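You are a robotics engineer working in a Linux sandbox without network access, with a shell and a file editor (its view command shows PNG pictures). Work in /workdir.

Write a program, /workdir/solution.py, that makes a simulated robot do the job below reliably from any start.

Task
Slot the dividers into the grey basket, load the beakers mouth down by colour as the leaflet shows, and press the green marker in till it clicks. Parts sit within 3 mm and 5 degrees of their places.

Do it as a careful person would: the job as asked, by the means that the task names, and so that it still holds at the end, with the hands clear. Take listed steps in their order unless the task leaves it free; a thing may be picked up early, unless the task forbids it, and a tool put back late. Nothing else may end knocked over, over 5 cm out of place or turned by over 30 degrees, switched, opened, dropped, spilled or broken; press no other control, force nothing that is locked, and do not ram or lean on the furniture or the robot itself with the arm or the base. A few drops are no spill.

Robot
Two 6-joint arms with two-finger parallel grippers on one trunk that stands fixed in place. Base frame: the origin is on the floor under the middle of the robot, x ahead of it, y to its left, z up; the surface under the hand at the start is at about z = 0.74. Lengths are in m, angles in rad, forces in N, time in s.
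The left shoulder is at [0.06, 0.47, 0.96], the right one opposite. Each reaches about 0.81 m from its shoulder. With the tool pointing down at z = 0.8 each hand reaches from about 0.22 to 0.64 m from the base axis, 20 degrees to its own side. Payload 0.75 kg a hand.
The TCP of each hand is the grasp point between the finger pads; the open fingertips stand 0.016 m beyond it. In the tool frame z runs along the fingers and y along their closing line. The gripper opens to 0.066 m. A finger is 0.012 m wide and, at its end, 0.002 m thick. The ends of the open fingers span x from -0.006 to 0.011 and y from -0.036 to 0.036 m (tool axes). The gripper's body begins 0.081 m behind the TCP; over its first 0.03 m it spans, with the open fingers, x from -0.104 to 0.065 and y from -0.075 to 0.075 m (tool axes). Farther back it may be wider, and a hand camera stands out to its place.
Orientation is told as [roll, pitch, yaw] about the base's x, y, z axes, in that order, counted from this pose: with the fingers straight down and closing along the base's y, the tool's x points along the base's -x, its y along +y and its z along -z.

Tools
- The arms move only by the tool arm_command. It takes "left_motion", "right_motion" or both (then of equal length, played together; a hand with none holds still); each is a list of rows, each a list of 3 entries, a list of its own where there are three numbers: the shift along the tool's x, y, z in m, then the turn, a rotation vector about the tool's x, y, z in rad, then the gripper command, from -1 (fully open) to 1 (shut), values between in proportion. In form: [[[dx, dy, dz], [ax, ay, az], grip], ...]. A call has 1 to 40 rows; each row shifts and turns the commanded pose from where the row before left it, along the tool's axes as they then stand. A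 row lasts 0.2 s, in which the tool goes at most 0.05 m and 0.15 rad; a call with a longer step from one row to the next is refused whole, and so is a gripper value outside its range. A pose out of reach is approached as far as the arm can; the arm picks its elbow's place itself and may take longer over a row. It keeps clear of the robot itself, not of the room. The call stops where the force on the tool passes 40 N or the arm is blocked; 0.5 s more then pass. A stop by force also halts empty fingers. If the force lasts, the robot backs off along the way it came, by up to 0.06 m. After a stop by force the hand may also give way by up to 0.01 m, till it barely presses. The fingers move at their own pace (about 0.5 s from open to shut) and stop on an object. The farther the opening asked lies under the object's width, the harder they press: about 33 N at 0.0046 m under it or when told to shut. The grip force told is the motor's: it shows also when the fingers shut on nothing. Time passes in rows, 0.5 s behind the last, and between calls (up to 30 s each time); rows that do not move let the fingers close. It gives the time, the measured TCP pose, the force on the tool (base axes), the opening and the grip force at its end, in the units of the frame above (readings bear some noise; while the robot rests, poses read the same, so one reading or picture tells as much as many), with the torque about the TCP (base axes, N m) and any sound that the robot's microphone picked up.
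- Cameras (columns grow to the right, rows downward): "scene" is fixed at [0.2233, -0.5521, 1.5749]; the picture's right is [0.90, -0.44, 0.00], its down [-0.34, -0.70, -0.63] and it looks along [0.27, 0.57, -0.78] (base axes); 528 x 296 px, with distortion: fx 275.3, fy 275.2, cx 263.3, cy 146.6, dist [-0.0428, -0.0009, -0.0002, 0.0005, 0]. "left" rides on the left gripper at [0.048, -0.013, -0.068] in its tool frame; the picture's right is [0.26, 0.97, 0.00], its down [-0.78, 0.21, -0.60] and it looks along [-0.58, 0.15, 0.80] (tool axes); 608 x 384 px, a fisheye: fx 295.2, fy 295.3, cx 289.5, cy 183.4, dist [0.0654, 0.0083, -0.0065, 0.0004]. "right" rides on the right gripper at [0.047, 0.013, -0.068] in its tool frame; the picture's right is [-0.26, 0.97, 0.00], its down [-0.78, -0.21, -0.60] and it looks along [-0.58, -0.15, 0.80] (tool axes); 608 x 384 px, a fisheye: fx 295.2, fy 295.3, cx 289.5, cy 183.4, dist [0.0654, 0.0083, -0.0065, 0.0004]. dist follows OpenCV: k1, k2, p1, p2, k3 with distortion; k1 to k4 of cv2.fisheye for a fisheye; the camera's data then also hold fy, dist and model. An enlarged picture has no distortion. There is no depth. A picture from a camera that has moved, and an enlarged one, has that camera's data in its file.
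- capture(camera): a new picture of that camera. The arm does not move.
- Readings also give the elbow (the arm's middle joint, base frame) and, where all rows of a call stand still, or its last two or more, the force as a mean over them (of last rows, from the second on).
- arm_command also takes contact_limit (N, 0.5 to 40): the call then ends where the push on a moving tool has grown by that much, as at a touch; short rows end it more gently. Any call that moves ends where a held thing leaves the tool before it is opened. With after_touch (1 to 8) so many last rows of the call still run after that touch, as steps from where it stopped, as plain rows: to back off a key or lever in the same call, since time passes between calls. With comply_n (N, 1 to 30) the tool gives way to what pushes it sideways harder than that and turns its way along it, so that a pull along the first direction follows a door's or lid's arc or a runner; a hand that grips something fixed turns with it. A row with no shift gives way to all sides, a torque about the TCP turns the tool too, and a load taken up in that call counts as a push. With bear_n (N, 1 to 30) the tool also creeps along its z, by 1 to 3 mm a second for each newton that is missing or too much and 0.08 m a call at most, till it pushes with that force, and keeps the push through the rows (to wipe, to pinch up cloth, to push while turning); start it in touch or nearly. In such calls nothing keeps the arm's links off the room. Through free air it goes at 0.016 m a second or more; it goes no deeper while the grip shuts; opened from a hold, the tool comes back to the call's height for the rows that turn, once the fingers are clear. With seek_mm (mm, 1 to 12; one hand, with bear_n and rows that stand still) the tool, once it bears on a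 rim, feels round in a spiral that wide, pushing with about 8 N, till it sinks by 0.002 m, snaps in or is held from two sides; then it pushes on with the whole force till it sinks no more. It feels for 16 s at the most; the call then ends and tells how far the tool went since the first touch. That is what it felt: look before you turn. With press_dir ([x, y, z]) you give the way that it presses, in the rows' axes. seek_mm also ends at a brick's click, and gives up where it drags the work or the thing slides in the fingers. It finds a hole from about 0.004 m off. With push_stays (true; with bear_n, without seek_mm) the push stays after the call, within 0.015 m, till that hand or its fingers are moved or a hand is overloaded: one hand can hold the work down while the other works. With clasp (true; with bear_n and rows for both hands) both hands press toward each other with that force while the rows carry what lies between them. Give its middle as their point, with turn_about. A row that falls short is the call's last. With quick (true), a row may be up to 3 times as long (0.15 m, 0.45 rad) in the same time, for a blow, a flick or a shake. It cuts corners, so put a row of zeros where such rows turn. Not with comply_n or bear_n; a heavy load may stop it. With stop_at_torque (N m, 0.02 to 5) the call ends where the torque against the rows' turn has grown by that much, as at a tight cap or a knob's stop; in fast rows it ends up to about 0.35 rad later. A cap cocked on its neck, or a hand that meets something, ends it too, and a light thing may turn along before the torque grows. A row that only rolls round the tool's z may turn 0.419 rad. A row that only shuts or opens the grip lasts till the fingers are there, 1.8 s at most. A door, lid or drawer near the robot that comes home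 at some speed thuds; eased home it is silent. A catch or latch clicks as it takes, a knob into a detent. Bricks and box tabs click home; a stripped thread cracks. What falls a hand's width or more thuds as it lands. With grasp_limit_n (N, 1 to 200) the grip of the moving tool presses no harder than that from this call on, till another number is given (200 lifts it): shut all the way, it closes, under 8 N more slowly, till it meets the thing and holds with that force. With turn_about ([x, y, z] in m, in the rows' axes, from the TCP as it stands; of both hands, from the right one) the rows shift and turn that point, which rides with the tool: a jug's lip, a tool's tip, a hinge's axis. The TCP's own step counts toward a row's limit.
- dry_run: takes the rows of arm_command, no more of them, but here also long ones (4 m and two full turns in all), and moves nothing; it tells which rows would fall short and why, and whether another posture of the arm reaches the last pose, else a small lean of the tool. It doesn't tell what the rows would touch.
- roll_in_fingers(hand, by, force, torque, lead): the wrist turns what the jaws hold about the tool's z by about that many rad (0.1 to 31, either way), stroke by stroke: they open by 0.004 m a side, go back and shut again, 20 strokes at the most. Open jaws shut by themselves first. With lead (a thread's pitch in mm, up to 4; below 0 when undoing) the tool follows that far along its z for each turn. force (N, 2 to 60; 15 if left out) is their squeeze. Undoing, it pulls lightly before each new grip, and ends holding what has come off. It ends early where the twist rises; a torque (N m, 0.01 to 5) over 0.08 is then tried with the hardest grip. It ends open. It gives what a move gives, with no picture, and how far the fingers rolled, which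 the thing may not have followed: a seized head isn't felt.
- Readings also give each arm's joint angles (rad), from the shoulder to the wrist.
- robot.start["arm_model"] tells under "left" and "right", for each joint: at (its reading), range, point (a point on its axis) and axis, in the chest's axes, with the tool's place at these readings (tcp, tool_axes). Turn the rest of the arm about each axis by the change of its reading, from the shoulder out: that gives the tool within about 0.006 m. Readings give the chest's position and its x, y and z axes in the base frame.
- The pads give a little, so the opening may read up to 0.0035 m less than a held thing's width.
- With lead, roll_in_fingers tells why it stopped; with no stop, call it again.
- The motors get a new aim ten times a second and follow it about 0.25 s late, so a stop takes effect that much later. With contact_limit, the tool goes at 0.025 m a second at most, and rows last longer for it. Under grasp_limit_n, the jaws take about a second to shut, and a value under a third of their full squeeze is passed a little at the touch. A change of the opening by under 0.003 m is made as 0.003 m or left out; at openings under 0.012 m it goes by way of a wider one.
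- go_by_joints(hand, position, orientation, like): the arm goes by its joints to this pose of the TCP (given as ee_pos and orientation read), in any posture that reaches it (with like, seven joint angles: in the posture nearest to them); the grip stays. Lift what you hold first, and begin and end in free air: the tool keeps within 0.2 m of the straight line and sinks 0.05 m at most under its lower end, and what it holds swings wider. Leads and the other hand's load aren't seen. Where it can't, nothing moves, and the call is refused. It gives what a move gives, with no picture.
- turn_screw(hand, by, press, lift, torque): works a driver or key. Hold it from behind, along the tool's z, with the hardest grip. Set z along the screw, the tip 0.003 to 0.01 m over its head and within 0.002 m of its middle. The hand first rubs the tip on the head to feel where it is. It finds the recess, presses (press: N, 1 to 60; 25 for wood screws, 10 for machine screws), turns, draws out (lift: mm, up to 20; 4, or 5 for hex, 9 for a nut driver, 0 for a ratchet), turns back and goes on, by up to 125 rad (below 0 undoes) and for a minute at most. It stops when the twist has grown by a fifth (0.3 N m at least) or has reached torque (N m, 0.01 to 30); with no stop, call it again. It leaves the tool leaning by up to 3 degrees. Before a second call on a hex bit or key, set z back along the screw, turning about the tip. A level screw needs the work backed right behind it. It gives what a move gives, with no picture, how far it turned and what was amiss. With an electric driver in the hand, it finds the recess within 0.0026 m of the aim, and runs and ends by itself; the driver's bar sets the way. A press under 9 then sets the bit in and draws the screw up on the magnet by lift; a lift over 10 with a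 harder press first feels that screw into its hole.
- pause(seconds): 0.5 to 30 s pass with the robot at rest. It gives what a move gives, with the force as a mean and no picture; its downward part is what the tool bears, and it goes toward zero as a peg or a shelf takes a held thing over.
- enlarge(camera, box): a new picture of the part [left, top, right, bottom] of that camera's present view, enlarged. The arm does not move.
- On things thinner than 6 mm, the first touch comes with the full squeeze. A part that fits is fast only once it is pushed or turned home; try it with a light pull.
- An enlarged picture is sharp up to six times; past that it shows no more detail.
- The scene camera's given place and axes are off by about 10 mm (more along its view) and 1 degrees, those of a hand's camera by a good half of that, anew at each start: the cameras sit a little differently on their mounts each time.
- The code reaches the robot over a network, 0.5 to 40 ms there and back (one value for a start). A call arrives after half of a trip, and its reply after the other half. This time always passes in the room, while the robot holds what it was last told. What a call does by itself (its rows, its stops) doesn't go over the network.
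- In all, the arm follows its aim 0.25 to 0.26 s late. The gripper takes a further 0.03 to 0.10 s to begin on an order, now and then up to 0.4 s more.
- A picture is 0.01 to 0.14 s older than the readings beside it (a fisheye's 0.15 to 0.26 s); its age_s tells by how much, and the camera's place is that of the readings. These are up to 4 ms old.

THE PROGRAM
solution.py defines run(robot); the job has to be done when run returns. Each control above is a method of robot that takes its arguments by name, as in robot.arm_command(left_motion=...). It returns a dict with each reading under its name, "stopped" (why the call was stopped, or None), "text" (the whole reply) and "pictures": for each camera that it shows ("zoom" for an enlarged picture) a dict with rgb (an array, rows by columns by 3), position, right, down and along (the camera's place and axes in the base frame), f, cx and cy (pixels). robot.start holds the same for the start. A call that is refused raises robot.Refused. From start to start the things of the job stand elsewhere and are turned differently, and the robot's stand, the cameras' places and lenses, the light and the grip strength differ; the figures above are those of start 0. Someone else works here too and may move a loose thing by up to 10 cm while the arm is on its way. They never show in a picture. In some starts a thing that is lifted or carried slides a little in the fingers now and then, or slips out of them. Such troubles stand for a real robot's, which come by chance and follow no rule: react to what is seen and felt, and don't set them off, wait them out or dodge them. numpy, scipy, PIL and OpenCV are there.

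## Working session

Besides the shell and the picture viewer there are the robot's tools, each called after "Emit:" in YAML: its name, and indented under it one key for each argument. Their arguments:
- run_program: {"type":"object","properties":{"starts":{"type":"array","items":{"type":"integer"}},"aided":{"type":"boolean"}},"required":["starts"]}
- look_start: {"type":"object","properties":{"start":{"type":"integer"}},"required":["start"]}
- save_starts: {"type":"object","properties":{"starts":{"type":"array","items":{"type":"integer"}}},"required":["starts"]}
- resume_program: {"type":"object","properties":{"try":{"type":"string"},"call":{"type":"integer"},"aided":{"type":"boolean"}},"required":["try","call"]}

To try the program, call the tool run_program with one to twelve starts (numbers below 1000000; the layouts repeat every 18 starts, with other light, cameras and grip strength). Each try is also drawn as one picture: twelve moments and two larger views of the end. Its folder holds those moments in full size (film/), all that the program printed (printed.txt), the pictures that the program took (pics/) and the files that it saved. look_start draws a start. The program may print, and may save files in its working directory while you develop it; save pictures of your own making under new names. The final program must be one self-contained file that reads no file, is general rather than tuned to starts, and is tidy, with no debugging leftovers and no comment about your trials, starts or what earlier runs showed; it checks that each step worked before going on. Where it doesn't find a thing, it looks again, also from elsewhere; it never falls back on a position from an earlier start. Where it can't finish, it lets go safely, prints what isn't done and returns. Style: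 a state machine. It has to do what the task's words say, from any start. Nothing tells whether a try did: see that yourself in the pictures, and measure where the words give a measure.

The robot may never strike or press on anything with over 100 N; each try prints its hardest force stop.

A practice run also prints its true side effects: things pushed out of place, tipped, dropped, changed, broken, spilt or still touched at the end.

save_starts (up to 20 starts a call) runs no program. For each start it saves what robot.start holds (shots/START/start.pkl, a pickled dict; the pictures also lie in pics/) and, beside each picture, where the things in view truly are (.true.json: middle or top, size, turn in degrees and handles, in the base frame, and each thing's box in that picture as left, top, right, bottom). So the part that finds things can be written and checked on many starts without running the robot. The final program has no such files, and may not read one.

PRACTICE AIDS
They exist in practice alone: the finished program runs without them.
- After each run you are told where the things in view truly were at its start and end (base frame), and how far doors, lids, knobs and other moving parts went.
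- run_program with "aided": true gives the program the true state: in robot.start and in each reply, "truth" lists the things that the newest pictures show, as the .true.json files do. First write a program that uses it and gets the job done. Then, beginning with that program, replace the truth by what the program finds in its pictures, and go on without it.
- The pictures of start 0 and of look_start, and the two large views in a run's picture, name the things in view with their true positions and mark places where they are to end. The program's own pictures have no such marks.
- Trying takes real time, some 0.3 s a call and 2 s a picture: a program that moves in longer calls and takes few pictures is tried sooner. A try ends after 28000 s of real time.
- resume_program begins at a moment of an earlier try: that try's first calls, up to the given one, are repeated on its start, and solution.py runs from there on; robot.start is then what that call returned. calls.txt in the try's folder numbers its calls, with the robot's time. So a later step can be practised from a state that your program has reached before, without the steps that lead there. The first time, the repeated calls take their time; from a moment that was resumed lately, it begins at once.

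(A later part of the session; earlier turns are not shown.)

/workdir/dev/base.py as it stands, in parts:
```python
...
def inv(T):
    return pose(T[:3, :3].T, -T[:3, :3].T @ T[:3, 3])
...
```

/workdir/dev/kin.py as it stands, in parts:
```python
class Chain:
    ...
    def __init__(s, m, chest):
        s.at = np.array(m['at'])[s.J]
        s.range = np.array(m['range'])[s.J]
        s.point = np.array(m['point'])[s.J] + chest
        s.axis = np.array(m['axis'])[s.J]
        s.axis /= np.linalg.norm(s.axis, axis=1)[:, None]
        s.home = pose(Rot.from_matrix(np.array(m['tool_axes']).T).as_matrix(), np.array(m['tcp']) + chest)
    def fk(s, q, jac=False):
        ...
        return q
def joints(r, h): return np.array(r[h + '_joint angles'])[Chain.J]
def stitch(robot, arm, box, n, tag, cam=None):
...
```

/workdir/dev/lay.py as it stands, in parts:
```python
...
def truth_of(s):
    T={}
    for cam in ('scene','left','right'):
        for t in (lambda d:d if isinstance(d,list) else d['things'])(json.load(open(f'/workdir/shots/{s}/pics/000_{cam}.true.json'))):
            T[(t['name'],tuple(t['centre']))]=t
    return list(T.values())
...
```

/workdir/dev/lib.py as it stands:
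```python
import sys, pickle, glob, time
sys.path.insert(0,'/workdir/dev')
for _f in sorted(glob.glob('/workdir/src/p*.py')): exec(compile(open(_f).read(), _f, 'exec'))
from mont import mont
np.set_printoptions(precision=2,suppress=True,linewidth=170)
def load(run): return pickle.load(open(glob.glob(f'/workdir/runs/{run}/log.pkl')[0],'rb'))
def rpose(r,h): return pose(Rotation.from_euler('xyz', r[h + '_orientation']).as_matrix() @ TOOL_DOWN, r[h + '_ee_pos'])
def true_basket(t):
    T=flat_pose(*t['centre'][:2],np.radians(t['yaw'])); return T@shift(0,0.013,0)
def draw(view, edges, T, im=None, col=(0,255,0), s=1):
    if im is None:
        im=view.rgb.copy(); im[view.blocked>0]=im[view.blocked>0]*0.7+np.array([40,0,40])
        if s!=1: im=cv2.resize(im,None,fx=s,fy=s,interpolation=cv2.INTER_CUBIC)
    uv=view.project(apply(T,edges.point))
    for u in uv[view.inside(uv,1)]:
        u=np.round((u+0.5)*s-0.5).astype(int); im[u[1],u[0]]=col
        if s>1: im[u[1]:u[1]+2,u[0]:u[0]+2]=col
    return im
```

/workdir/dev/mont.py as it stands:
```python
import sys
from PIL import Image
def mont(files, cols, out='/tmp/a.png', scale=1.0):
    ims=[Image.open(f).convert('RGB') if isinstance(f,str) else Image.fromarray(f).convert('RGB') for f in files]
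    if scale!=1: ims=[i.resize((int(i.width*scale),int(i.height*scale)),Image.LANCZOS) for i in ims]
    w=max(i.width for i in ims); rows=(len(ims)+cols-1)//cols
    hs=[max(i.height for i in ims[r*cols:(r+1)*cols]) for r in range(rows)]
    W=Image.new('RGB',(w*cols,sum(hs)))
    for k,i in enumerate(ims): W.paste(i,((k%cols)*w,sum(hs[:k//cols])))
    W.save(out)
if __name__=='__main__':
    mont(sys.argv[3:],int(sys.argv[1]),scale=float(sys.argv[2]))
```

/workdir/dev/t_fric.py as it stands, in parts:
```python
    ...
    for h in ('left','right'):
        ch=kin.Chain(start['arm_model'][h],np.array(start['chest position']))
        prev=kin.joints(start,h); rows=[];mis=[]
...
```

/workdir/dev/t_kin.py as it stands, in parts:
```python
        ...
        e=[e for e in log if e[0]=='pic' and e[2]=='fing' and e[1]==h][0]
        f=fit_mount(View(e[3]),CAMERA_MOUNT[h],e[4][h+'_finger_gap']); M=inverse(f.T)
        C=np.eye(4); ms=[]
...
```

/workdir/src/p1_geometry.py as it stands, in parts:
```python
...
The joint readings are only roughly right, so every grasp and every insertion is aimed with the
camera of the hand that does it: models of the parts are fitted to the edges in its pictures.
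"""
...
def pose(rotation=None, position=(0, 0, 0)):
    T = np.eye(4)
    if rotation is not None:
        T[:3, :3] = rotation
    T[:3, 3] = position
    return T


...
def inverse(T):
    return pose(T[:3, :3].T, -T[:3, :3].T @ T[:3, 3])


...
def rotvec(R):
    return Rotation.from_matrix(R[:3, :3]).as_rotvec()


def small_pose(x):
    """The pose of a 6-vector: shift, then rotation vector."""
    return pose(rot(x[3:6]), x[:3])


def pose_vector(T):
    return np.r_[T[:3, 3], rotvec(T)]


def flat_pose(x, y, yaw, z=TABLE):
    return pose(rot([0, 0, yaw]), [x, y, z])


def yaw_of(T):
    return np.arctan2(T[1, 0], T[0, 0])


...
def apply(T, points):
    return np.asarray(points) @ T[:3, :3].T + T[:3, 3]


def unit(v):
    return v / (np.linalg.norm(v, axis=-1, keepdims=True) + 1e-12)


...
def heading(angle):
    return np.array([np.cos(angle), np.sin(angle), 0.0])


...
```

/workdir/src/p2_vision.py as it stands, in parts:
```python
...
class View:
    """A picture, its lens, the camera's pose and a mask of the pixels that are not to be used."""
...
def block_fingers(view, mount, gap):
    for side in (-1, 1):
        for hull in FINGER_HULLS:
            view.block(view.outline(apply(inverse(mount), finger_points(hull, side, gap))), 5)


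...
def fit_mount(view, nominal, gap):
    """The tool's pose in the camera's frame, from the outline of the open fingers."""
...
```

```bash
cd /workdir/dev && cat > reach.py <<'E'
from lay import *
SH={'l':np.array([0.06,0.47,0.96]),'r':np.array([0.06,-0.47,0.96])}
R=0.602
def tilt_needed(p,h,zs):
    d=np.linalg.norm(p[:2]-SH[h][:2])
    for t in range(0,91):
        if all(np.hypot(d-0.2*np.sin(np.radians(t)),z+0.2*np.cos(np.radians(t))-0.96)<R for z in zs): return t
    return 99
def div_needed(c,u,h,tmax):
    for off in np.arange(0,0.101,0.005):
        for sg in (1,-1):
            for t in range(0,tmax+1,5):
                if all(np.linalg.norm(np.r_[c[:2]-sg*u[:2]*(off+0.2*np.sin(np.radians(t))),z+0.2*np.cos(np.radians(t))]-SH[h])<R for z in (0.785,0.84)): return f'{off*1e3:.0f}/{t}'
    return '--'
for s in range(18):
    T=truth_of(s); B=true_basket([t for t in T if 'basket' in t['name']][0])
    cells=[apply(B,[i*0.075,j*0.07,0]) for j in (1,0,-1) for i in (-1,0,1)]
    out=' '.join('%s%d'%min([(h,tilt_needed(c,h,(0.82,0.875))) for h in 'rl'],key=lambda x:x[1]-(100 if x[0]=='r' and x[1]<=28 else 0)) for c in cells)
    divs=[(apply(B,[0,0.035*k,0]),B[:3,0]) for k in (1,-1)]+[(apply(B,[0.0375*k,0,0]),B[:3,1]) for k in (1,-1)]
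    bk=sorted([tilt_needed(np.array(t['centre']),'r',(0.815,0.85)) for t in T if t['name'].endswith('beaker')])[-3:]
    st=sorted([t for t in T if 'divider' in t['name'] and 'stand' not in t['name']],key=lambda t:t['centre'][0])
    print(s,'|',out,'|',' '.join(div_needed(c,u,'l',40) for c,u in divs),'| R',' '.join(div_needed(c,u,'r',40) for c,u in divs),'| sock',tilt_needed(apply(B,SOCKET),'l',(0.8,0.83)),tilt_needed(apply(B,SOCKET),'r',(0.8,0.83)),'| bk',bk,'| st',' '.join(div_needed(np.array(t['centre']),heading(np.radians(t['yaw'])),'l',40) for t in st[2:]))
E
python3 reach.py
```

```text
0 | l0 l8 l26 l0 r24 r12 r21 r7 r0 | 0/5 0/0 0/15 0/0 | R -- 0/25 0/20 0/40 | sock 0 0 | bk [0, 0, 6] | st 0/0 0/0
1 | r0 r4 r23 r0 r13 l0 r8 r24 l9 | 0/0 0/20 0/0 0/15 | R 0/10 0/25 45/40 0/5 | sock 32 33 | bk [1, 10, 25] | st 0/0 0/0
2 | l0 l0 l2 r20 r28 l10 r1 r10 r20 | 0/0 0/0 0/0 0/0 | R -- 50/40 0/40 0/25 | sock 10 0 | bk [0, 7, 7] | st 0/0 0/0
3 | r0 r13 l0 r0 r13 l4 r0 r16 l24 | 0/0 -- 0/5 0/10 | R 0/15 0/15 -- 0/10 | sock 42 17 | bk [0, 0, 3] | st 0/0 0/0
4 | l21 r27 r17 l12 l0 l0 l4 l0 l0 | 0/0 0/0 0/0 0/5 | R -- -- 20/40 75/40 | sock 0 99 | bk [8, 19, 35] | st 0/0 0/0
5 | r29 r11 r0 l22 r23 r7 l8 l0 r22 | 0/30 0/0 0/5 0/20 | R 0/20 10/40 0/25 65/40 | sock 0 51 | bk [0, 0, 19] | st 0/0 0/0
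6 | l20 l9 r23 l4 l0 l0 l0 l0 l0 | 0/0 0/0 0/0 0/0 | R 50/40 -- -- -- | sock 0 99 | bk [0, 7, 15] | st 0/0 0/0
7 | l27 l33 r22 l7 l14 r12 l0 r25 r5 | -- 0/10 0/20 0/10 | R 5/40 0/30 -- -- | sock 0 19 | bk [0, 6, 17] | st 0/0 0/0
8 | l2 r25 r8 l0 r14 r0 r25 r5 r0 | 0/10 0/0 0/5 0/0 | R 0/25 0/10 0/10 100/40 | sock 0 0 | bk [0, 0, 4] | st 0/0 0/0
9 | r19 r9 r1 l34 r27 r19 l27 l7 l0 | 0/20 0/10 0/10 -- | R 40/40 -- 0/25 0/35 | sock 1 99 | bk [13, 16, 45] | st 0/0 --
10 | l11 l27 r47 l0 l15 r26 l0 r19 r8 | 0/25 0/10 50/40 0/10 | R -- 80/40 0/35 45/40 | sock 0 5 | bk [4, 5, 21] | st 0/0 0/0
11 | l28 r29 r13 l11 r16 r0 r25 r6 r0 | 90/40 0/25 0/40 0/20 | R 0/30 0/15 0/10 45/40 | sock 0 0 | bk [0, 1, 8] | st 0/0 0/0
12 | l0 r27 r10 l0 r14 r0 r23 r4 r0 | 0/0 0/0 0/0 0/0 | R 0/25 0/10 0/10 30/40 | sock 0 0 | bk [0, 0, 0] | st 0/0 0/0
13 | l0 l1 l11 l0 l0 l0 l0 l0 l0 | 0/0 0/0 0/0 0/0 | R -- -- -- -- | sock 0 64 | bk [6, 22, 30] | st 0/0 0/0
14 | l16 r32 r23 r26 r14 r5 r10 r0 r0 | 0/35 0/20 -- 0/30 | R 65/40 0/10 0/10 0/25 | sock 7 0 | bk [0, 0, 8] | st 0/0 0/0
15 | l0 l0 l1 r18 l7 l17 r8 r28 l35 | 0/0 0/40 0/15 0/0 | R 35/40 0/35 -- -- | sock 38 21 | bk [5, 6, 18] | st 0/0 --
16 | l5 l19 r18 l0 r19 r4 r24 r6 r0 | 0/15 0/0 0/20 0/0 | R 0/40 0/15 0/15 20/40 | sock 0 0 | bk [0, 0, 0] | st 0/0 0/0
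17 | r14 r22 l0 r0 r5 r16 r0 r0 r1 | 0/0 0/0 0/0 0/0 | R 0/30 0/0 0/15 0/0 | sock 14 0 | bk [0, 0, 7] | st 0/0 0/0
```

```bash
cd /workdir
cat > src/p3_arm.py <<'E'
# ----------------------------------------------------------------------------------------------
# Arms
# ----------------------------------------------------------------------------------------------

WRIST_TO_TCP = 0.2
WRIST_REACH = 0.602
SPIN_LIMIT = 2.85
OPEN_GAP = 0.066
FRICTION_BAND = np.radians([0.11, 0.65, 0.33, 0.16, 0.2, 0.22])


class Trouble(Exception):
    """A step did not go as it should."""


class Chain:
    """The kinematics of one arm, from the robot's own model."""

    USED = [0, 1, 3, 4, 5, 6]

    def __init__(self, model, chest):
        self.at, self.limits = np.array(model['at'])[self.USED], np.array(model['range'])[self.USED]
        self.points = np.array(model['point'])[self.USED] + chest
        self.axes = unit(np.array(model['axis'])[self.USED])
        self.home = pose(Rotation.from_matrix(np.transpose(model['tool_axes'])).as_matrix(), chest + model['tcp'])
        self.shoulder = self.points[1]

    def _walk(self, q):
        T, frames = np.eye(4), []
        for R, point in zip(rot(self.axes * (q - self.at)[:, None]), self.points):
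            frames.append(T)
            T = T @ pose(R, point - R @ point)
        return T @ self.home, np.array(frames)

    def tool(self, q):
        return self._walk(q)[0]

    def jacobian(self, q):
        T, frames = self._walk(q)
        axes = np.einsum('kij,kj->ki', frames[:, :3, :3], self.axes)
        points = np.einsum('kij,kj->ki', frames[:, :3, :3], self.points) + frames[:, :3, 3]
        return T, np.hstack([np.cross(axes, T[:3, 3] - points), axes]).T

    def solve(self, goal, q):
        """The joint angles near q that come closest to a pose, and how far they miss it."""
        for _ in range(25):
            T, J = self.jacobian(q)
            error = np.r_[goal[:3, 3] - T[:3, 3], rotvec(goal @ inverse(T))]
            if np.abs(error).max() < 2e-6:
                break
            step = np.linalg.solve(J.T @ J + 1e-6 * np.eye(6), J.T @ error)
            q = q + step / max(1, np.abs(step).max() / 0.25)
            q[2] = max(q[2], 0.24)
        return q, np.abs(error).max()

    def to_polar(self, T):
        """Bearing, radius and height of the wrist; then the tool's swing and spin against that bearing."""
        x, y, z = apply(T, [0, 0, -WRIST_TO_TCP]) - self.shoulder
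        bearing = np.arctan2(y, x)
        local = rot(-bearing * UP) @ T[:3, :3] @ TOOL_DOWN
        axis = np.cross(UP, local[:, 2])
        swing = unit(axis) * np.arctan2(np.linalg.norm(axis), local[2, 2])
        return np.array([bearing, np.hypot(x, y), z, swing[0], swing[1], yaw_of(rot(-swing) @ local)])

    def from_polar(self, polar):
        bearing, radius, height, swing_x, swing_y, spin = polar
        R = rot(bearing * UP) @ rot([swing_x, swing_y, 0]) @ rot(spin * UP) @ TOOL_DOWN
        return pose(R, self.shoulder + radius * heading(bearing) + height * UP + WRIST_TO_TCP * R[:, 2])

    def slack(self, T):
        """How much farther than this pose the wrist could go; below zero it is out of reach."""
        _, radius, height, swing_x, _, spin = self.to_polar(T)
        if abs(spin) > SPIN_LIMIT - 0.4 * abs(swing_x) or radius < 0.17:
            return -1.0
        return WRIST_REACH - np.hypot(radius, height)


class Arm:
    """Moves a hand to true poses, allowing for the joints' offsets and friction."""

    def __init__(self, robot, side):
        start = robot.start
        self.robot, self.side = robot, side
        self.chain = Chain(start['arm_model'][side], np.array(start['chest position']))
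        self.offsets, self.grip = np.zeros(6), -1.0
        self._take(start)
        self.told_mount = inverse(self.chain.tool(self.q)) @ View(start['pictures'][side]).pose
        self.mount = self.finger_mount = self.told_mount
        self.command = self.q.copy()
        self.lag, self.way = np.zeros(6), np.zeros(6)

    tool = property(lambda self: self.chain.tool(self.q + self.offsets))
    camera = property(lambda self: self.tool @ self.mount)
    gap = property(lambda self: self.reply[self.side + '_finger_gap'])

    def _take(self, reply):
        self.reply = reply
        R = Rotation.from_euler('xyz', reply[self.side + '_orientation']).as_matrix() @ TOOL_DOWN
        rough = np.array(reply[self.side + '_joint angles'])[Chain.USED]
        self.q = self.chain.solve(pose(R, reply[self.side + '_ee_pos']), rough)[0]

    def _send(self, rows, **options):
        self._take(self.robot.arm_command(**{self.side + '_motion': rows}, **options))
        stopped = bool(self.reply['stopped']) or 'short' in self.reply['text']
        if stopped:
            self.command, self.way = self.q + self.lag, np.zeros(6)
        return not stopped

    def _joint_path(self, path):
        q, angles = self.q + self.offsets, []
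        for T in path:
            q, miss = self.chain.solve(T, q)
            read = q - self.offsets
            if miss > 0.001 or np.any(read < self.chain.limits[:, 0]) or np.any(read > self.chain.limits[:, 1]):
                raise Trouble(f'a pose is out of the {self.side} arm\'s reach')
            angles.append(read)
        return angles

    def follow(self, path, free=True, rest=1, **options):
        """Leads the tool through true poses, one a row, and tells whether it got through them all.

        Free moves, which touch nothing, also teach the arm how far its joints lag.
        """
        rows, before, turning = [], self.q, self.q.copy()
        last, previous = self.chain.tool(self.command), self.q
        for q in self._joint_path(path):
            way = np.where(np.abs(q - previous) > 3e-4, np.sign(q - previous), self.way)
            turning = np.where(way != self.way, previous, turning)
            previous = np.where(np.abs(q - previous) > 3e-4, q, previous)
            self.way, self.command = way, q + self.lag + way * FRICTION_BAND
            self.command[2] = max(self.command[2], 0.26)
            T = self.chain.tool(self.command)
            rows += self._rows(inverse(last) @ T)
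            last = T
        rows += self._rows(np.eye(4)) * rest
        for first in range(0, len(rows), 40):
            if not self._send(rows[first:first + 40], **options):
                return False
        if free:
            moved = (self.q - turning) * self.way > 4e-4
            stuck = ~moved & ((q - self.q) * self.way > 6e-4)
            self.lag = np.where(moved | stuck, self.command - self.q - self.way * FRICTION_BAND, self.lag)
            self.lag += stuck * self.way * 0.25 * FRICTION_BAND
        return True

    def _rows(self, step):
        way, turn = step[:3, 3], rotvec(step)
        count = int(max(np.linalg.norm(way) / 0.049, np.linalg.norm(turn) / 0.148)) + 1
        return [[(rot(-turn * i / count) @ way / count).tolist(), (turn / count).tolist(), float(self.grip)]
                for i in range(count)]

    def line(self, goal, step=0.012, **options):
        """Goes straight to a pose."""
        start = self.tool
        way, turn = goal[:3, 3] - start[:3, 3], rotvec(goal @ inverse(start))
        count = int(max(np.linalg.norm(way) / step, np.linalg.norm(turn) / (5 * step))) + 1
        shares = np.arange(1, count + 1) / count
        return self.follow([pose(rot(turn * s) @ start[:3, :3], start[:3, 3] + way * s) for s in shares], **options)

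    def sweep(self, goal, count=20):
        """The poses on an arc round the shoulder, which stays in reach, from the tool to a goal."""
        a, b = self.chain.to_polar(self.tool), self.chain.to_polar(goal)
        shares = 0.5 - 0.5 * np.cos(np.arange(1, count + 1) / count * np.pi)
        return [self.chain.from_polar(a + s * (b - a)) for s in shares]

    def swing(self, goal, step=0.03):
        """Goes to a pose on an arc round the shoulder, starting and ending gently."""
        change = self.chain.to_polar(goal) - self.chain.to_polar(self.tool)
        length = np.linalg.norm(goal[:3, 3] - self.tool[:3, 3])
        turn = max(np.linalg.norm(change[3:5]), abs(change[5] + change[0]), abs(change[5]))
        if not self.follow(self.sweep(goal, int(max(length / step, turn / (3.2 * step))) + 2)):
            raise Trouble(f'the {self.side} arm was stopped on its way')

    def miss(self, goal):
        """How far the tool is from a pose: shift and turn in the base's axes."""
        return np.r_[goal[:3, 3] - self.tool[:3, 3], rotvec(goal @ inverse(self.tool))]

    def settle(self, goal, level=0.0006, height=0.0015, turn=0.005, tries=6):
        """Corrects the tool's pose in free air until it is at the goal."""
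        for _ in range(tries):
            error = self.miss(goal)
            if np.hypot(*error[:2]) < level and abs(error[2]) < height and np.linalg.norm(error[3:]) < turn:
                return True
            self.line(goal)
        return False

    def set_gap(self, gap, **options):
        self.grip = float(np.clip(1 - 2 * gap / OPEN_GAP, -1, 1))
        self._send(self._rows(np.eye(4)), **options)

    def look(self, box=None):
        """A picture from this hand's camera, or of a box in it, with the fingers masked."""
        if box is None:
            view = View(self.robot.capture(camera=self.side)['pictures'][self.side])
        else:
            view = View(self.robot.enlarge(camera=self.side, box=[int(b) for b in box])['pictures']['zoom'])
        self.q = self.chain.solve(view.pose @ inverse(self.told_mount), self.q)[0]
        view.arm, view.q, view.pose = self, self.q, self.camera
        block_fingers(view, self.mount, self.gap)
        return view


class Calibration:
    """Finds the joints' offsets and the cameras' mounts from the hands' views of the basket.

    The unknowns are twelve for each arm and (x, y, yaw) for each place the basket has stood in.
    """

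    ARM_SIGMA = np.r_[np.radians([1.2, 0.5, 0.6, 2.5, 1.2, 1.5]), [0.0004] * 3, [0.006] * 3]
    FIT_SIGMA = np.r_[[0.0002] * 3, [0.0012] * 3]

    def __init__(self, arms):
        self.arms, self.sightings = list(arms), []
        self.x, self.covariance = np.zeros(24), np.diag(np.tile(self.ARM_SIGMA, 2) ** 2)

    basket = property(lambda self: flat_pose(*self.x[-3:]))

    def new_place(self, T):
        self.x = np.r_[self.x, T[0, 3], T[1, 3], yaw_of(T)]
        self._solve()

    def _columns(self, arm, place):
        return np.r_[12 * self.arms.index(arm) + np.arange(12), place + np.arange(3)]

    def _error(self, arm, q, place, T):
        """How a sighting differs from the basket's expected pose, and the slope of that."""
        x = self.x[self._columns(arm, place)]
        tool, J = arm.chain.jacobian(q + x[:6])
        basket = flat_pose(*x[12:])
        error = pose_vector(inverse(tool @ small_pose(x[6:12]) @ arm.finger_mount @ T) @ basket)
        twists = np.hstack([J, np.kron(np.eye(2), tool[:3, :3])])
        twists[:3] += np.cross(twists[3:].T, basket[:3, 3] - tool[:3, 3]).T
        return error, np.kron(np.eye(2), basket[:3, :3].T) @ np.hstack([-twists, np.eye(6)[:, [0, 1, 5]]])

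    def doubt(self, view):
        """How far the basket may lie from where a view should show it: shift and turn."""
        place = len(self.x) - 3
        J = self._error(view.arm, view.q, place, inverse(view.pose) @ self.basket)[1]
        columns = self._columns(view.arm, place)
        sigma = np.sqrt(np.diag(J @ self.covariance[np.ix_(columns, columns)] @ J.T))
        return 2.5 * sigma[:3].max(), 2 * sigma[3:].max()

    def _spread(self, fit):
        return 9 * np.linalg.inv(fit.information + np.eye(6)) + np.diag(self.FIT_SIGMA ** 2)

    def surprise(self, view, fit):
        """How many standard deviations a fit lies from the basket's expected pose."""
        place = len(self.x) - 3
        error, J = self._error(view.arm, view.q, place, fit.T)
        columns = self._columns(view.arm, place)
        spread = self._spread(fit) + J @ self.covariance[np.ix_(columns, columns)] @ J.T
        return np.sqrt(error @ np.linalg.solve(spread, error))

    def add(self, view, fit):
        self.sightings.append((view.arm, view.q, len(self.x) - 3, fit.T, np.linalg.inv(self._spread(fit))))
        self._solve()
        view.pose = view.arm.chain.tool(view.q + view.arm.offsets) @ view.arm.mount

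    def _solve(self):
        prior = np.r_[np.tile(self.ARM_SIGMA, 2), np.tile([0.05, 0.05, 0.3], len(self.x) // 3 - 8)] ** -2
        for _ in range(3):
            H, pull = np.diag(prior), np.zeros(len(self.x))
            pull[:24] = -prior[:24] * self.x[:24]
            for arm, q, place, T, weight in self.sightings:
                error, J = self._error(arm, q, place, T)
                weight = weight / (1 + error @ weight @ error / 60)
                columns = self._columns(arm, place)
                H[np.ix_(columns, columns)] += J.T @ weight @ J
                pull[columns] -= J.T @ weight @ error
            self.covariance = np.linalg.inv(H)
            self.x = self.x + self.covariance @ pull
        for arm, x in zip(self.arms, self.x[:24].reshape(2, 12)):
            arm.offsets, arm.mount = x[:6], small_pose(x[6:]) @ arm.finger_mount


E
cd dev; python3 - <<'E'
from lib import *
for s in range(0,18,3):
    st=pickle.load(open(f'/workdir/shots/{s}/start.pkl','rb'))
    print(s,st['chest position'],st['chest axes'],[np.round(st[h+'_ee_pos'],2).tolist() for h in ('left','right')], [pose_vector(inverse(CAMERA_MOUNT[h])@inverse(rpose(st,h))@View(st['pictures'][h]).pose)*1e3 for h in ('left','right')])
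    ims=[]
ims=[]
for s in (1,4,7,10,13,16):
    st=pickle.load(open(f'/workdir/shots/{s}/start.pkl','rb'))
    for h in ('left','right'):
        v=View(st['pictures'][h]); f=fit_mount(v,CAMERA_MOUNT[h],st[h+'_finger_gap']); print(s,h,round(f.match,2),pose_vector(inverse(CAMERA_MOUNT[h])@inverse(f.T))*([1e3]*3+[57.3]*3))
E
```

```text
0 [-0.0001, -0.0002, 0.9599] [[1.0, 0.0004, 0.0], [-0.0004, 1.0, 0.0], [0.0, 0.0, 1.0]] [[0.32, 0.14, 1.03], [0.35, -0.22, 1.05]] [array([-0.77, -0.61, -0.34, -0.64,  0.58,  1.13]), array([-0.31, -0.2 , -0.53, -0.16,  0.51,  0.81])]
3 [0.0001, -0.0, 0.9601] [[1.0, 0.0, 0.0], [0.0, 1.0, 0.0], [0.0, 0.0, 1.0]] [[0.4, 0.11, 0.97], [0.41, -0.25, 1.01]] [array([ 0.35,  1.07,  0.78, -0.64, -1.37,  1.01]), array([-0.14,  0.67,  0.04, -1.29, -1.79,  0.35])]
6 [-0.0001, -0.0001, 0.9601] [[1.0, 0.0, 0.0], [0.0, 1.0, 0.0], [0.0, 0.0, 1.0]] [[0.38, 0.17, 0.99], [0.35, -0.07, 1.01]] [array([ 0.8 ,  0.68,  0.45,  0.76,  2.45, -1.3 ]), array([ 0.21,  0.16, -0.04,  0.4 ,  1.96, -0.26])]
9 [0.0001, -0.0001, 0.96] [[1.0, 0.0, 0.0], [0.0, 1.0, 0.0], [0.0, 0.0, 1.0]] [[0.35, 0.08, 1.03], [0.38, -0.24, 1.0]] [array([ 0.06,  0.52,  0.34,  0.61, -1.18,  0.33]), array([-0.14,  0.13, -0.27,  0.27, -0.23,  0.43])]
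12 [0.0, -0.0001, 0.96] [[1.0, 0.0004, 0.0], [-0.0004, 1.0, 0.0], [0.0, 0.0, 1.0]] [[0.27, 0.1, 1.08], [0.31, -0.17, 1.06]] [array([ 0.44, -0.95, -0.79,  0.93,  0.74, -0.01]), array([ 0.12, -0.41, -0.33,  0.08, -0.14, -0.19])]
15 [-0.0002, 0.0001, 0.9601] [[1.0, 0.0, 0.0], [0.0, 1.0, 0.0], [0.0, 0.0, 1.0]] [[0.34, 0.09, 1.03], [0.31, -0.74, 1.01]] [array([-0.48,  0.72,  0.23, -0.95, -1.21,  0.48]), array([-0.55,  0.4 ,  0.04, -0.99,  0.38, -0.08])]
1 left 0.92 [  1.92   0.54 -12.54   0.35   0.54  -0.34]
1 right 0.96 [ 0.38 -2.41 -6.35 -0.08  0.58 -0.01]
4 left 0.76 [ 0.11  3.9   1.22  0.32  0.4  -0.5 ]
4 right 0.89 [ 5.1   6.97 -1.58 -0.04 -0.52 -0.05]
7 left 0.91 [ 0.18  0.16  0.73 -0.03  0.71  0.3 ]
7 right 0.94 [-1.49  1.27 10.27 -0.4  -0.08 -0.12]
10 left 0.91 [  0.54   2.66 -13.56  -0.03   0.25  -0.2 ]
10 right 0.96 [-1.14 -5.05 -8.73  0.03 -0.38  0.22]
13 left 0.86 [-3.44  1.79 -6.15 -0.02  0.03  0.25]
13 right 0.92 [ 0.47 -3.39 -1.12  0.18 -0.39 -0.36]
16 left 0.81 [ 0.12 -0.62 -4.65 -0.15  0.12  0.11]
16 right 0.9 [-4.27  5.92 13.1  -0.11  0.1   0.19]
```

```bash
cd /workdir/dev; python3 - <<'E'
from lib import *
for s in (12,17,26,34):
    log=load(f'006_start{s}')
    for h in ('left','right'):
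        E=np.array([pose_vector(inverse(CAMERA_MOUNT[h])@inverse(rpose(e[4],h))@View(e[3]).pose)*1e3 for e in log if e[0]=='pic' and e[1]==h and e[2] in('view','fing')])
        print(s,h,np.median(E,0),E.std(0))
e=[e for e in log if e[0]=='move'][3]; print(e[4]['text']); print([e[4]['left_ee_pos'] for e in log if e[0]=='move' and e[1]=='left'][:12])
E
```

```text
12 left [-0.68 -0.81 -0.78  0.71  0.06 -0.2 ] [0.49 0.4  0.46 0.68 0.79 0.63]
12 right [ 0.45 -0.03 -0.25  0.4   0.23 -0.2 ] [0.18 0.17 0.24 0.62 0.83 0.52]
17 left [ 0.88  0.01  0.29  0.08 -0.82 -0.5 ] [0.33 0.33 0.45 1.14 0.63 0.8 ]
17 right [-0.37  0.15 -0.05  0.38 -0.86 -0.91] [0.2  0.23 0.27 0.76 0.64 0.76]
26 left [ 1.02  0.06  0.54 -0.23  0.27  1.38] [0.49 0.3  0.6  1.06 0.94 0.75]
26 right [-0.38  0.15 -0.03 -1.6   0.37  0.1 ] [0.29 0.26 0.32 0.84 0.96 0.93]
34 left [ 1.1  -0.22 -0.12 -0.52 -0.23 -0.03] [0.38 0.31 0.5  0.91 0.71 0.53]
34 right [-0.24  0.33  0.12  0.19 -0.35 -0.52] [0.3  0.24 0.24 0.73 0.74 0.6 ]
clock: 6.1
left_ee_pos: [0.5018, 0.4702, 1.08]
left_orientation: [-0.014, -0.979, 0.012]
left_ft_force: [2.7, 0.5, 0.1]
left_mean force: [2.58, 0.25, 0.96]
left_wrist_torque: [0.0, 0.1, 0.01]
left_finger_gap: 0.066
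left_grip_force: 0.0
left_joint angles: [-0.003, -0.244, 0.0, 2.063, 0.021, 0.344, -0.016]
left_elbow: [0.045, 0.47, 1.266]
right_ee_pos: [0.3644, -0.2045, 1.0194]
right_orientation: [-0.009, 0.009, 0.002]
right_ft_force: [-0.5, -0.4, 0.3]
right_mean force: [-0.53, -0.67, -0.28]
right_wrist_torque: [0.06, -0.03, -0.03]
right_finger_gap: 0.066
right_grip_force: 0.0
right_joint angles: [0.717, 0.162, 0.0, 1.499, 0.0, 1.492, 0.716]
right_elbow: [0.141, -0.3989, 1.2461]
left joints allow a turn about the tool's z of: [2.967, -2.967]
chest position: [-0.0001, 0.0001, 0.96]
chest axes: [[1.0, 0.0, 0.0], [0.0, 1.0, 0.0], [0.0, 0.0, 1.0]]
[[0.5017, 0.4698, 1.0798], [0.502, 0.4701, 1.0802], [0.5019, 0.4702, 1.0801], [0.5018, 0.4702, 1.08], [0.5017, 0.47, 1.0799], [0.5016, 0.47, 1.0798], [0.5017, 0.4704, 1.0799], [0.5016, 0.4704, 1.0797], [0.5015, 0.47, 1.0797], [0.5015, 0.47, 1.0797], [0.5012, 0.4711, 1.0794], [0.5012, 0.4711, 1.0794]]
```

```bash
cd /workdir/dev; python3 - <<'E'
from t_kin2 import *
for s in (12,17,26,34):
    for h in ('left','right'):
        G=[d for d in D if d['s']==s and d['h']==h and d['fit'][2]>0.7]
        for mode in ('cam','read'):
            if mode=='read':
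                for d in G: d['tool']=rpose(d['r'],h)
            x,E=solve(G,None)
            print(s,h[0],mode,'rms mm',E[:,:3].std(0)*1e3,'deg',np.degrees(E[:,3:].std(0)),'dq',np.degrees(x[12:]),'mnt',x[6:9]*1e3,np.degrees(x[9:12]),'M',pose_vector(inverse(CAMERA_MOUNT[h])@G[0]['M'])[:3]*1e3)
E
```

```text
12 l cam rms mm [0.2  0.21 0.22] deg [0.1  0.05 0.02] dq [ 1.13  0.44 -0.42 -3.25 -0.47 -0.62] mnt [ 0.44 -0.53 -0.77] [-0.05 -0.15  0.05] M [ 2.   -0.51 -6.14]
12 l read rms mm [0.2  0.26 0.21] deg [0.11 0.06 0.06] dq [ 1.23  0.3  -0.22 -3.2  -0.51 -0.6 ] mnt [ 0.52 -0.45 -0.6 ] [-0.06 -0.12  0.06] M [ 2.   -0.51 -6.14]
12 r cam rms mm [0.27 0.2  0.3 ] deg [0.05 0.07 0.03] dq [-0.66 -0.08 -0.5   2.23  0.49 -0.47] mnt [ 0.72  0.24 -0.23] [-0.1  -0.26 -0.03] M [-3.26 -5.66  7.62]
12 r read rms mm [0.34 0.17 0.26] deg [0.06 0.08 0.05] dq [-0.61 -0.06 -0.55  2.22  0.52 -0.49] mnt [ 0.91  0.3  -0.27] [-0.11 -0.26 -0.03] M [-3.26 -5.66  7.62]
17 l cam rms mm [0.18 0.17 0.25] deg [0.06 0.07 0.05] dq [-1.03  0.23 -0.3   2.33  1.13 -0.02] mnt [ 0.56 -0.1  -0.63] [-0.05 -0.25  0.01] M [ 2.22 -4.31  0.86]
17 l read rms mm [0.26 0.22 0.29] deg [0.08 0.08 0.06] dq [-1.14  0.23 -0.26  2.4   1.06 -0.16] mnt [ 0.71  0.13 -0.69] [-0.05 -0.24 -0.  ] M [ 2.22 -4.31  0.86]
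17 r cam rms mm [0.19 0.25 0.29] deg [0.07 0.07 0.05] dq [-0.9  -0.28  0.42  2.75 -0.95 -1.38] mnt [ 0.84  0.38 -1.12] [-0.05 -0.18 -0.17] M [5.9  1.86 2.39]
17 r read rms mm [0.12 0.29 0.36] deg [0.07 0.07 0.06] dq [-0.94 -0.22  0.35  2.71 -0.9  -1.41] mnt [ 1.08  0.23 -1.38] [-0.05 -0.17 -0.17] M [5.9  1.86 2.39]
26 l cam rms mm [0.14 0.13 0.34] deg [0.06 0.06 0.03] dq [-0.92  0.05 -0.35  2.78  1.03 -1.74] mnt [ 0.63 -0.05  0.02] [ 0.16 -0.19  0.22] M [ 3.06 -3.11  4.37]
26 l read rms mm [0.12 0.12 0.37] deg [0.05 0.05 0.06] dq [-1.03  0.06 -0.34  2.73  0.98 -1.77] mnt [ 0.77 -0.07  0.05] [ 0.12 -0.14  0.21] M [ 3.06 -3.11  4.37]
26 r cam rms mm [0.16 0.29 0.21] deg [0.08 0.05 0.02] dq [ 0.59  0.48 -0.31 -2.32  1.17 -1.11] mnt [ 0.28  0.24 -0.11] [-0.05 -0.17 -0.13] M [-3.06 -0.01 -2.76]
26 r read rms mm [0.28 0.26 0.18] deg [0.08 0.07 0.05] dq [ 0.54  0.5  -0.39 -2.32  1.22 -1.2 ] mnt [ 0.37  0.2  -0.44] [-0.03 -0.2  -0.09] M [-3.06 -0.01 -2.76]
34 l cam rms mm [0.19 0.18 0.34] deg [0.1  0.09 0.04] dq [ 0.7   0.09 -0.05 -1.15 -1.17  0.71] mnt [ 0.56 -0.13 -0.32] [ 0.04 -0.1  -0.1 ] M [-0.71  5.96  1.71]
34 l read rms mm [0.23 0.18 0.35] deg [0.11 0.1  0.04] dq [ 0.6   0.14 -0.1  -1.13 -1.15  0.65] mnt [ 0.69 -0.09 -0.51] [ 0.05 -0.14 -0.09] M [-0.71  5.96  1.71]
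34 r cam rms mm [0.28 0.19 0.27] deg [0.13 0.08 0.05] dq [ 0.94  0.23 -0.54 -2.21 -0.04 -2.27] mnt [0.6  0.61 0.23] [-0.04 -0.25 -0.31] M [ 0.88 -1.41 -5.46]
34 r read rms mm [0.21 0.3  0.35] deg [0.14 0.07 0.05] dq [ 0.9   0.17 -0.45 -2.21 -0.09 -2.41] mnt [0.72 0.28 0.09] [-0.07 -0.24 -0.29] M [ 0.88 -1.41 -5.46]
```

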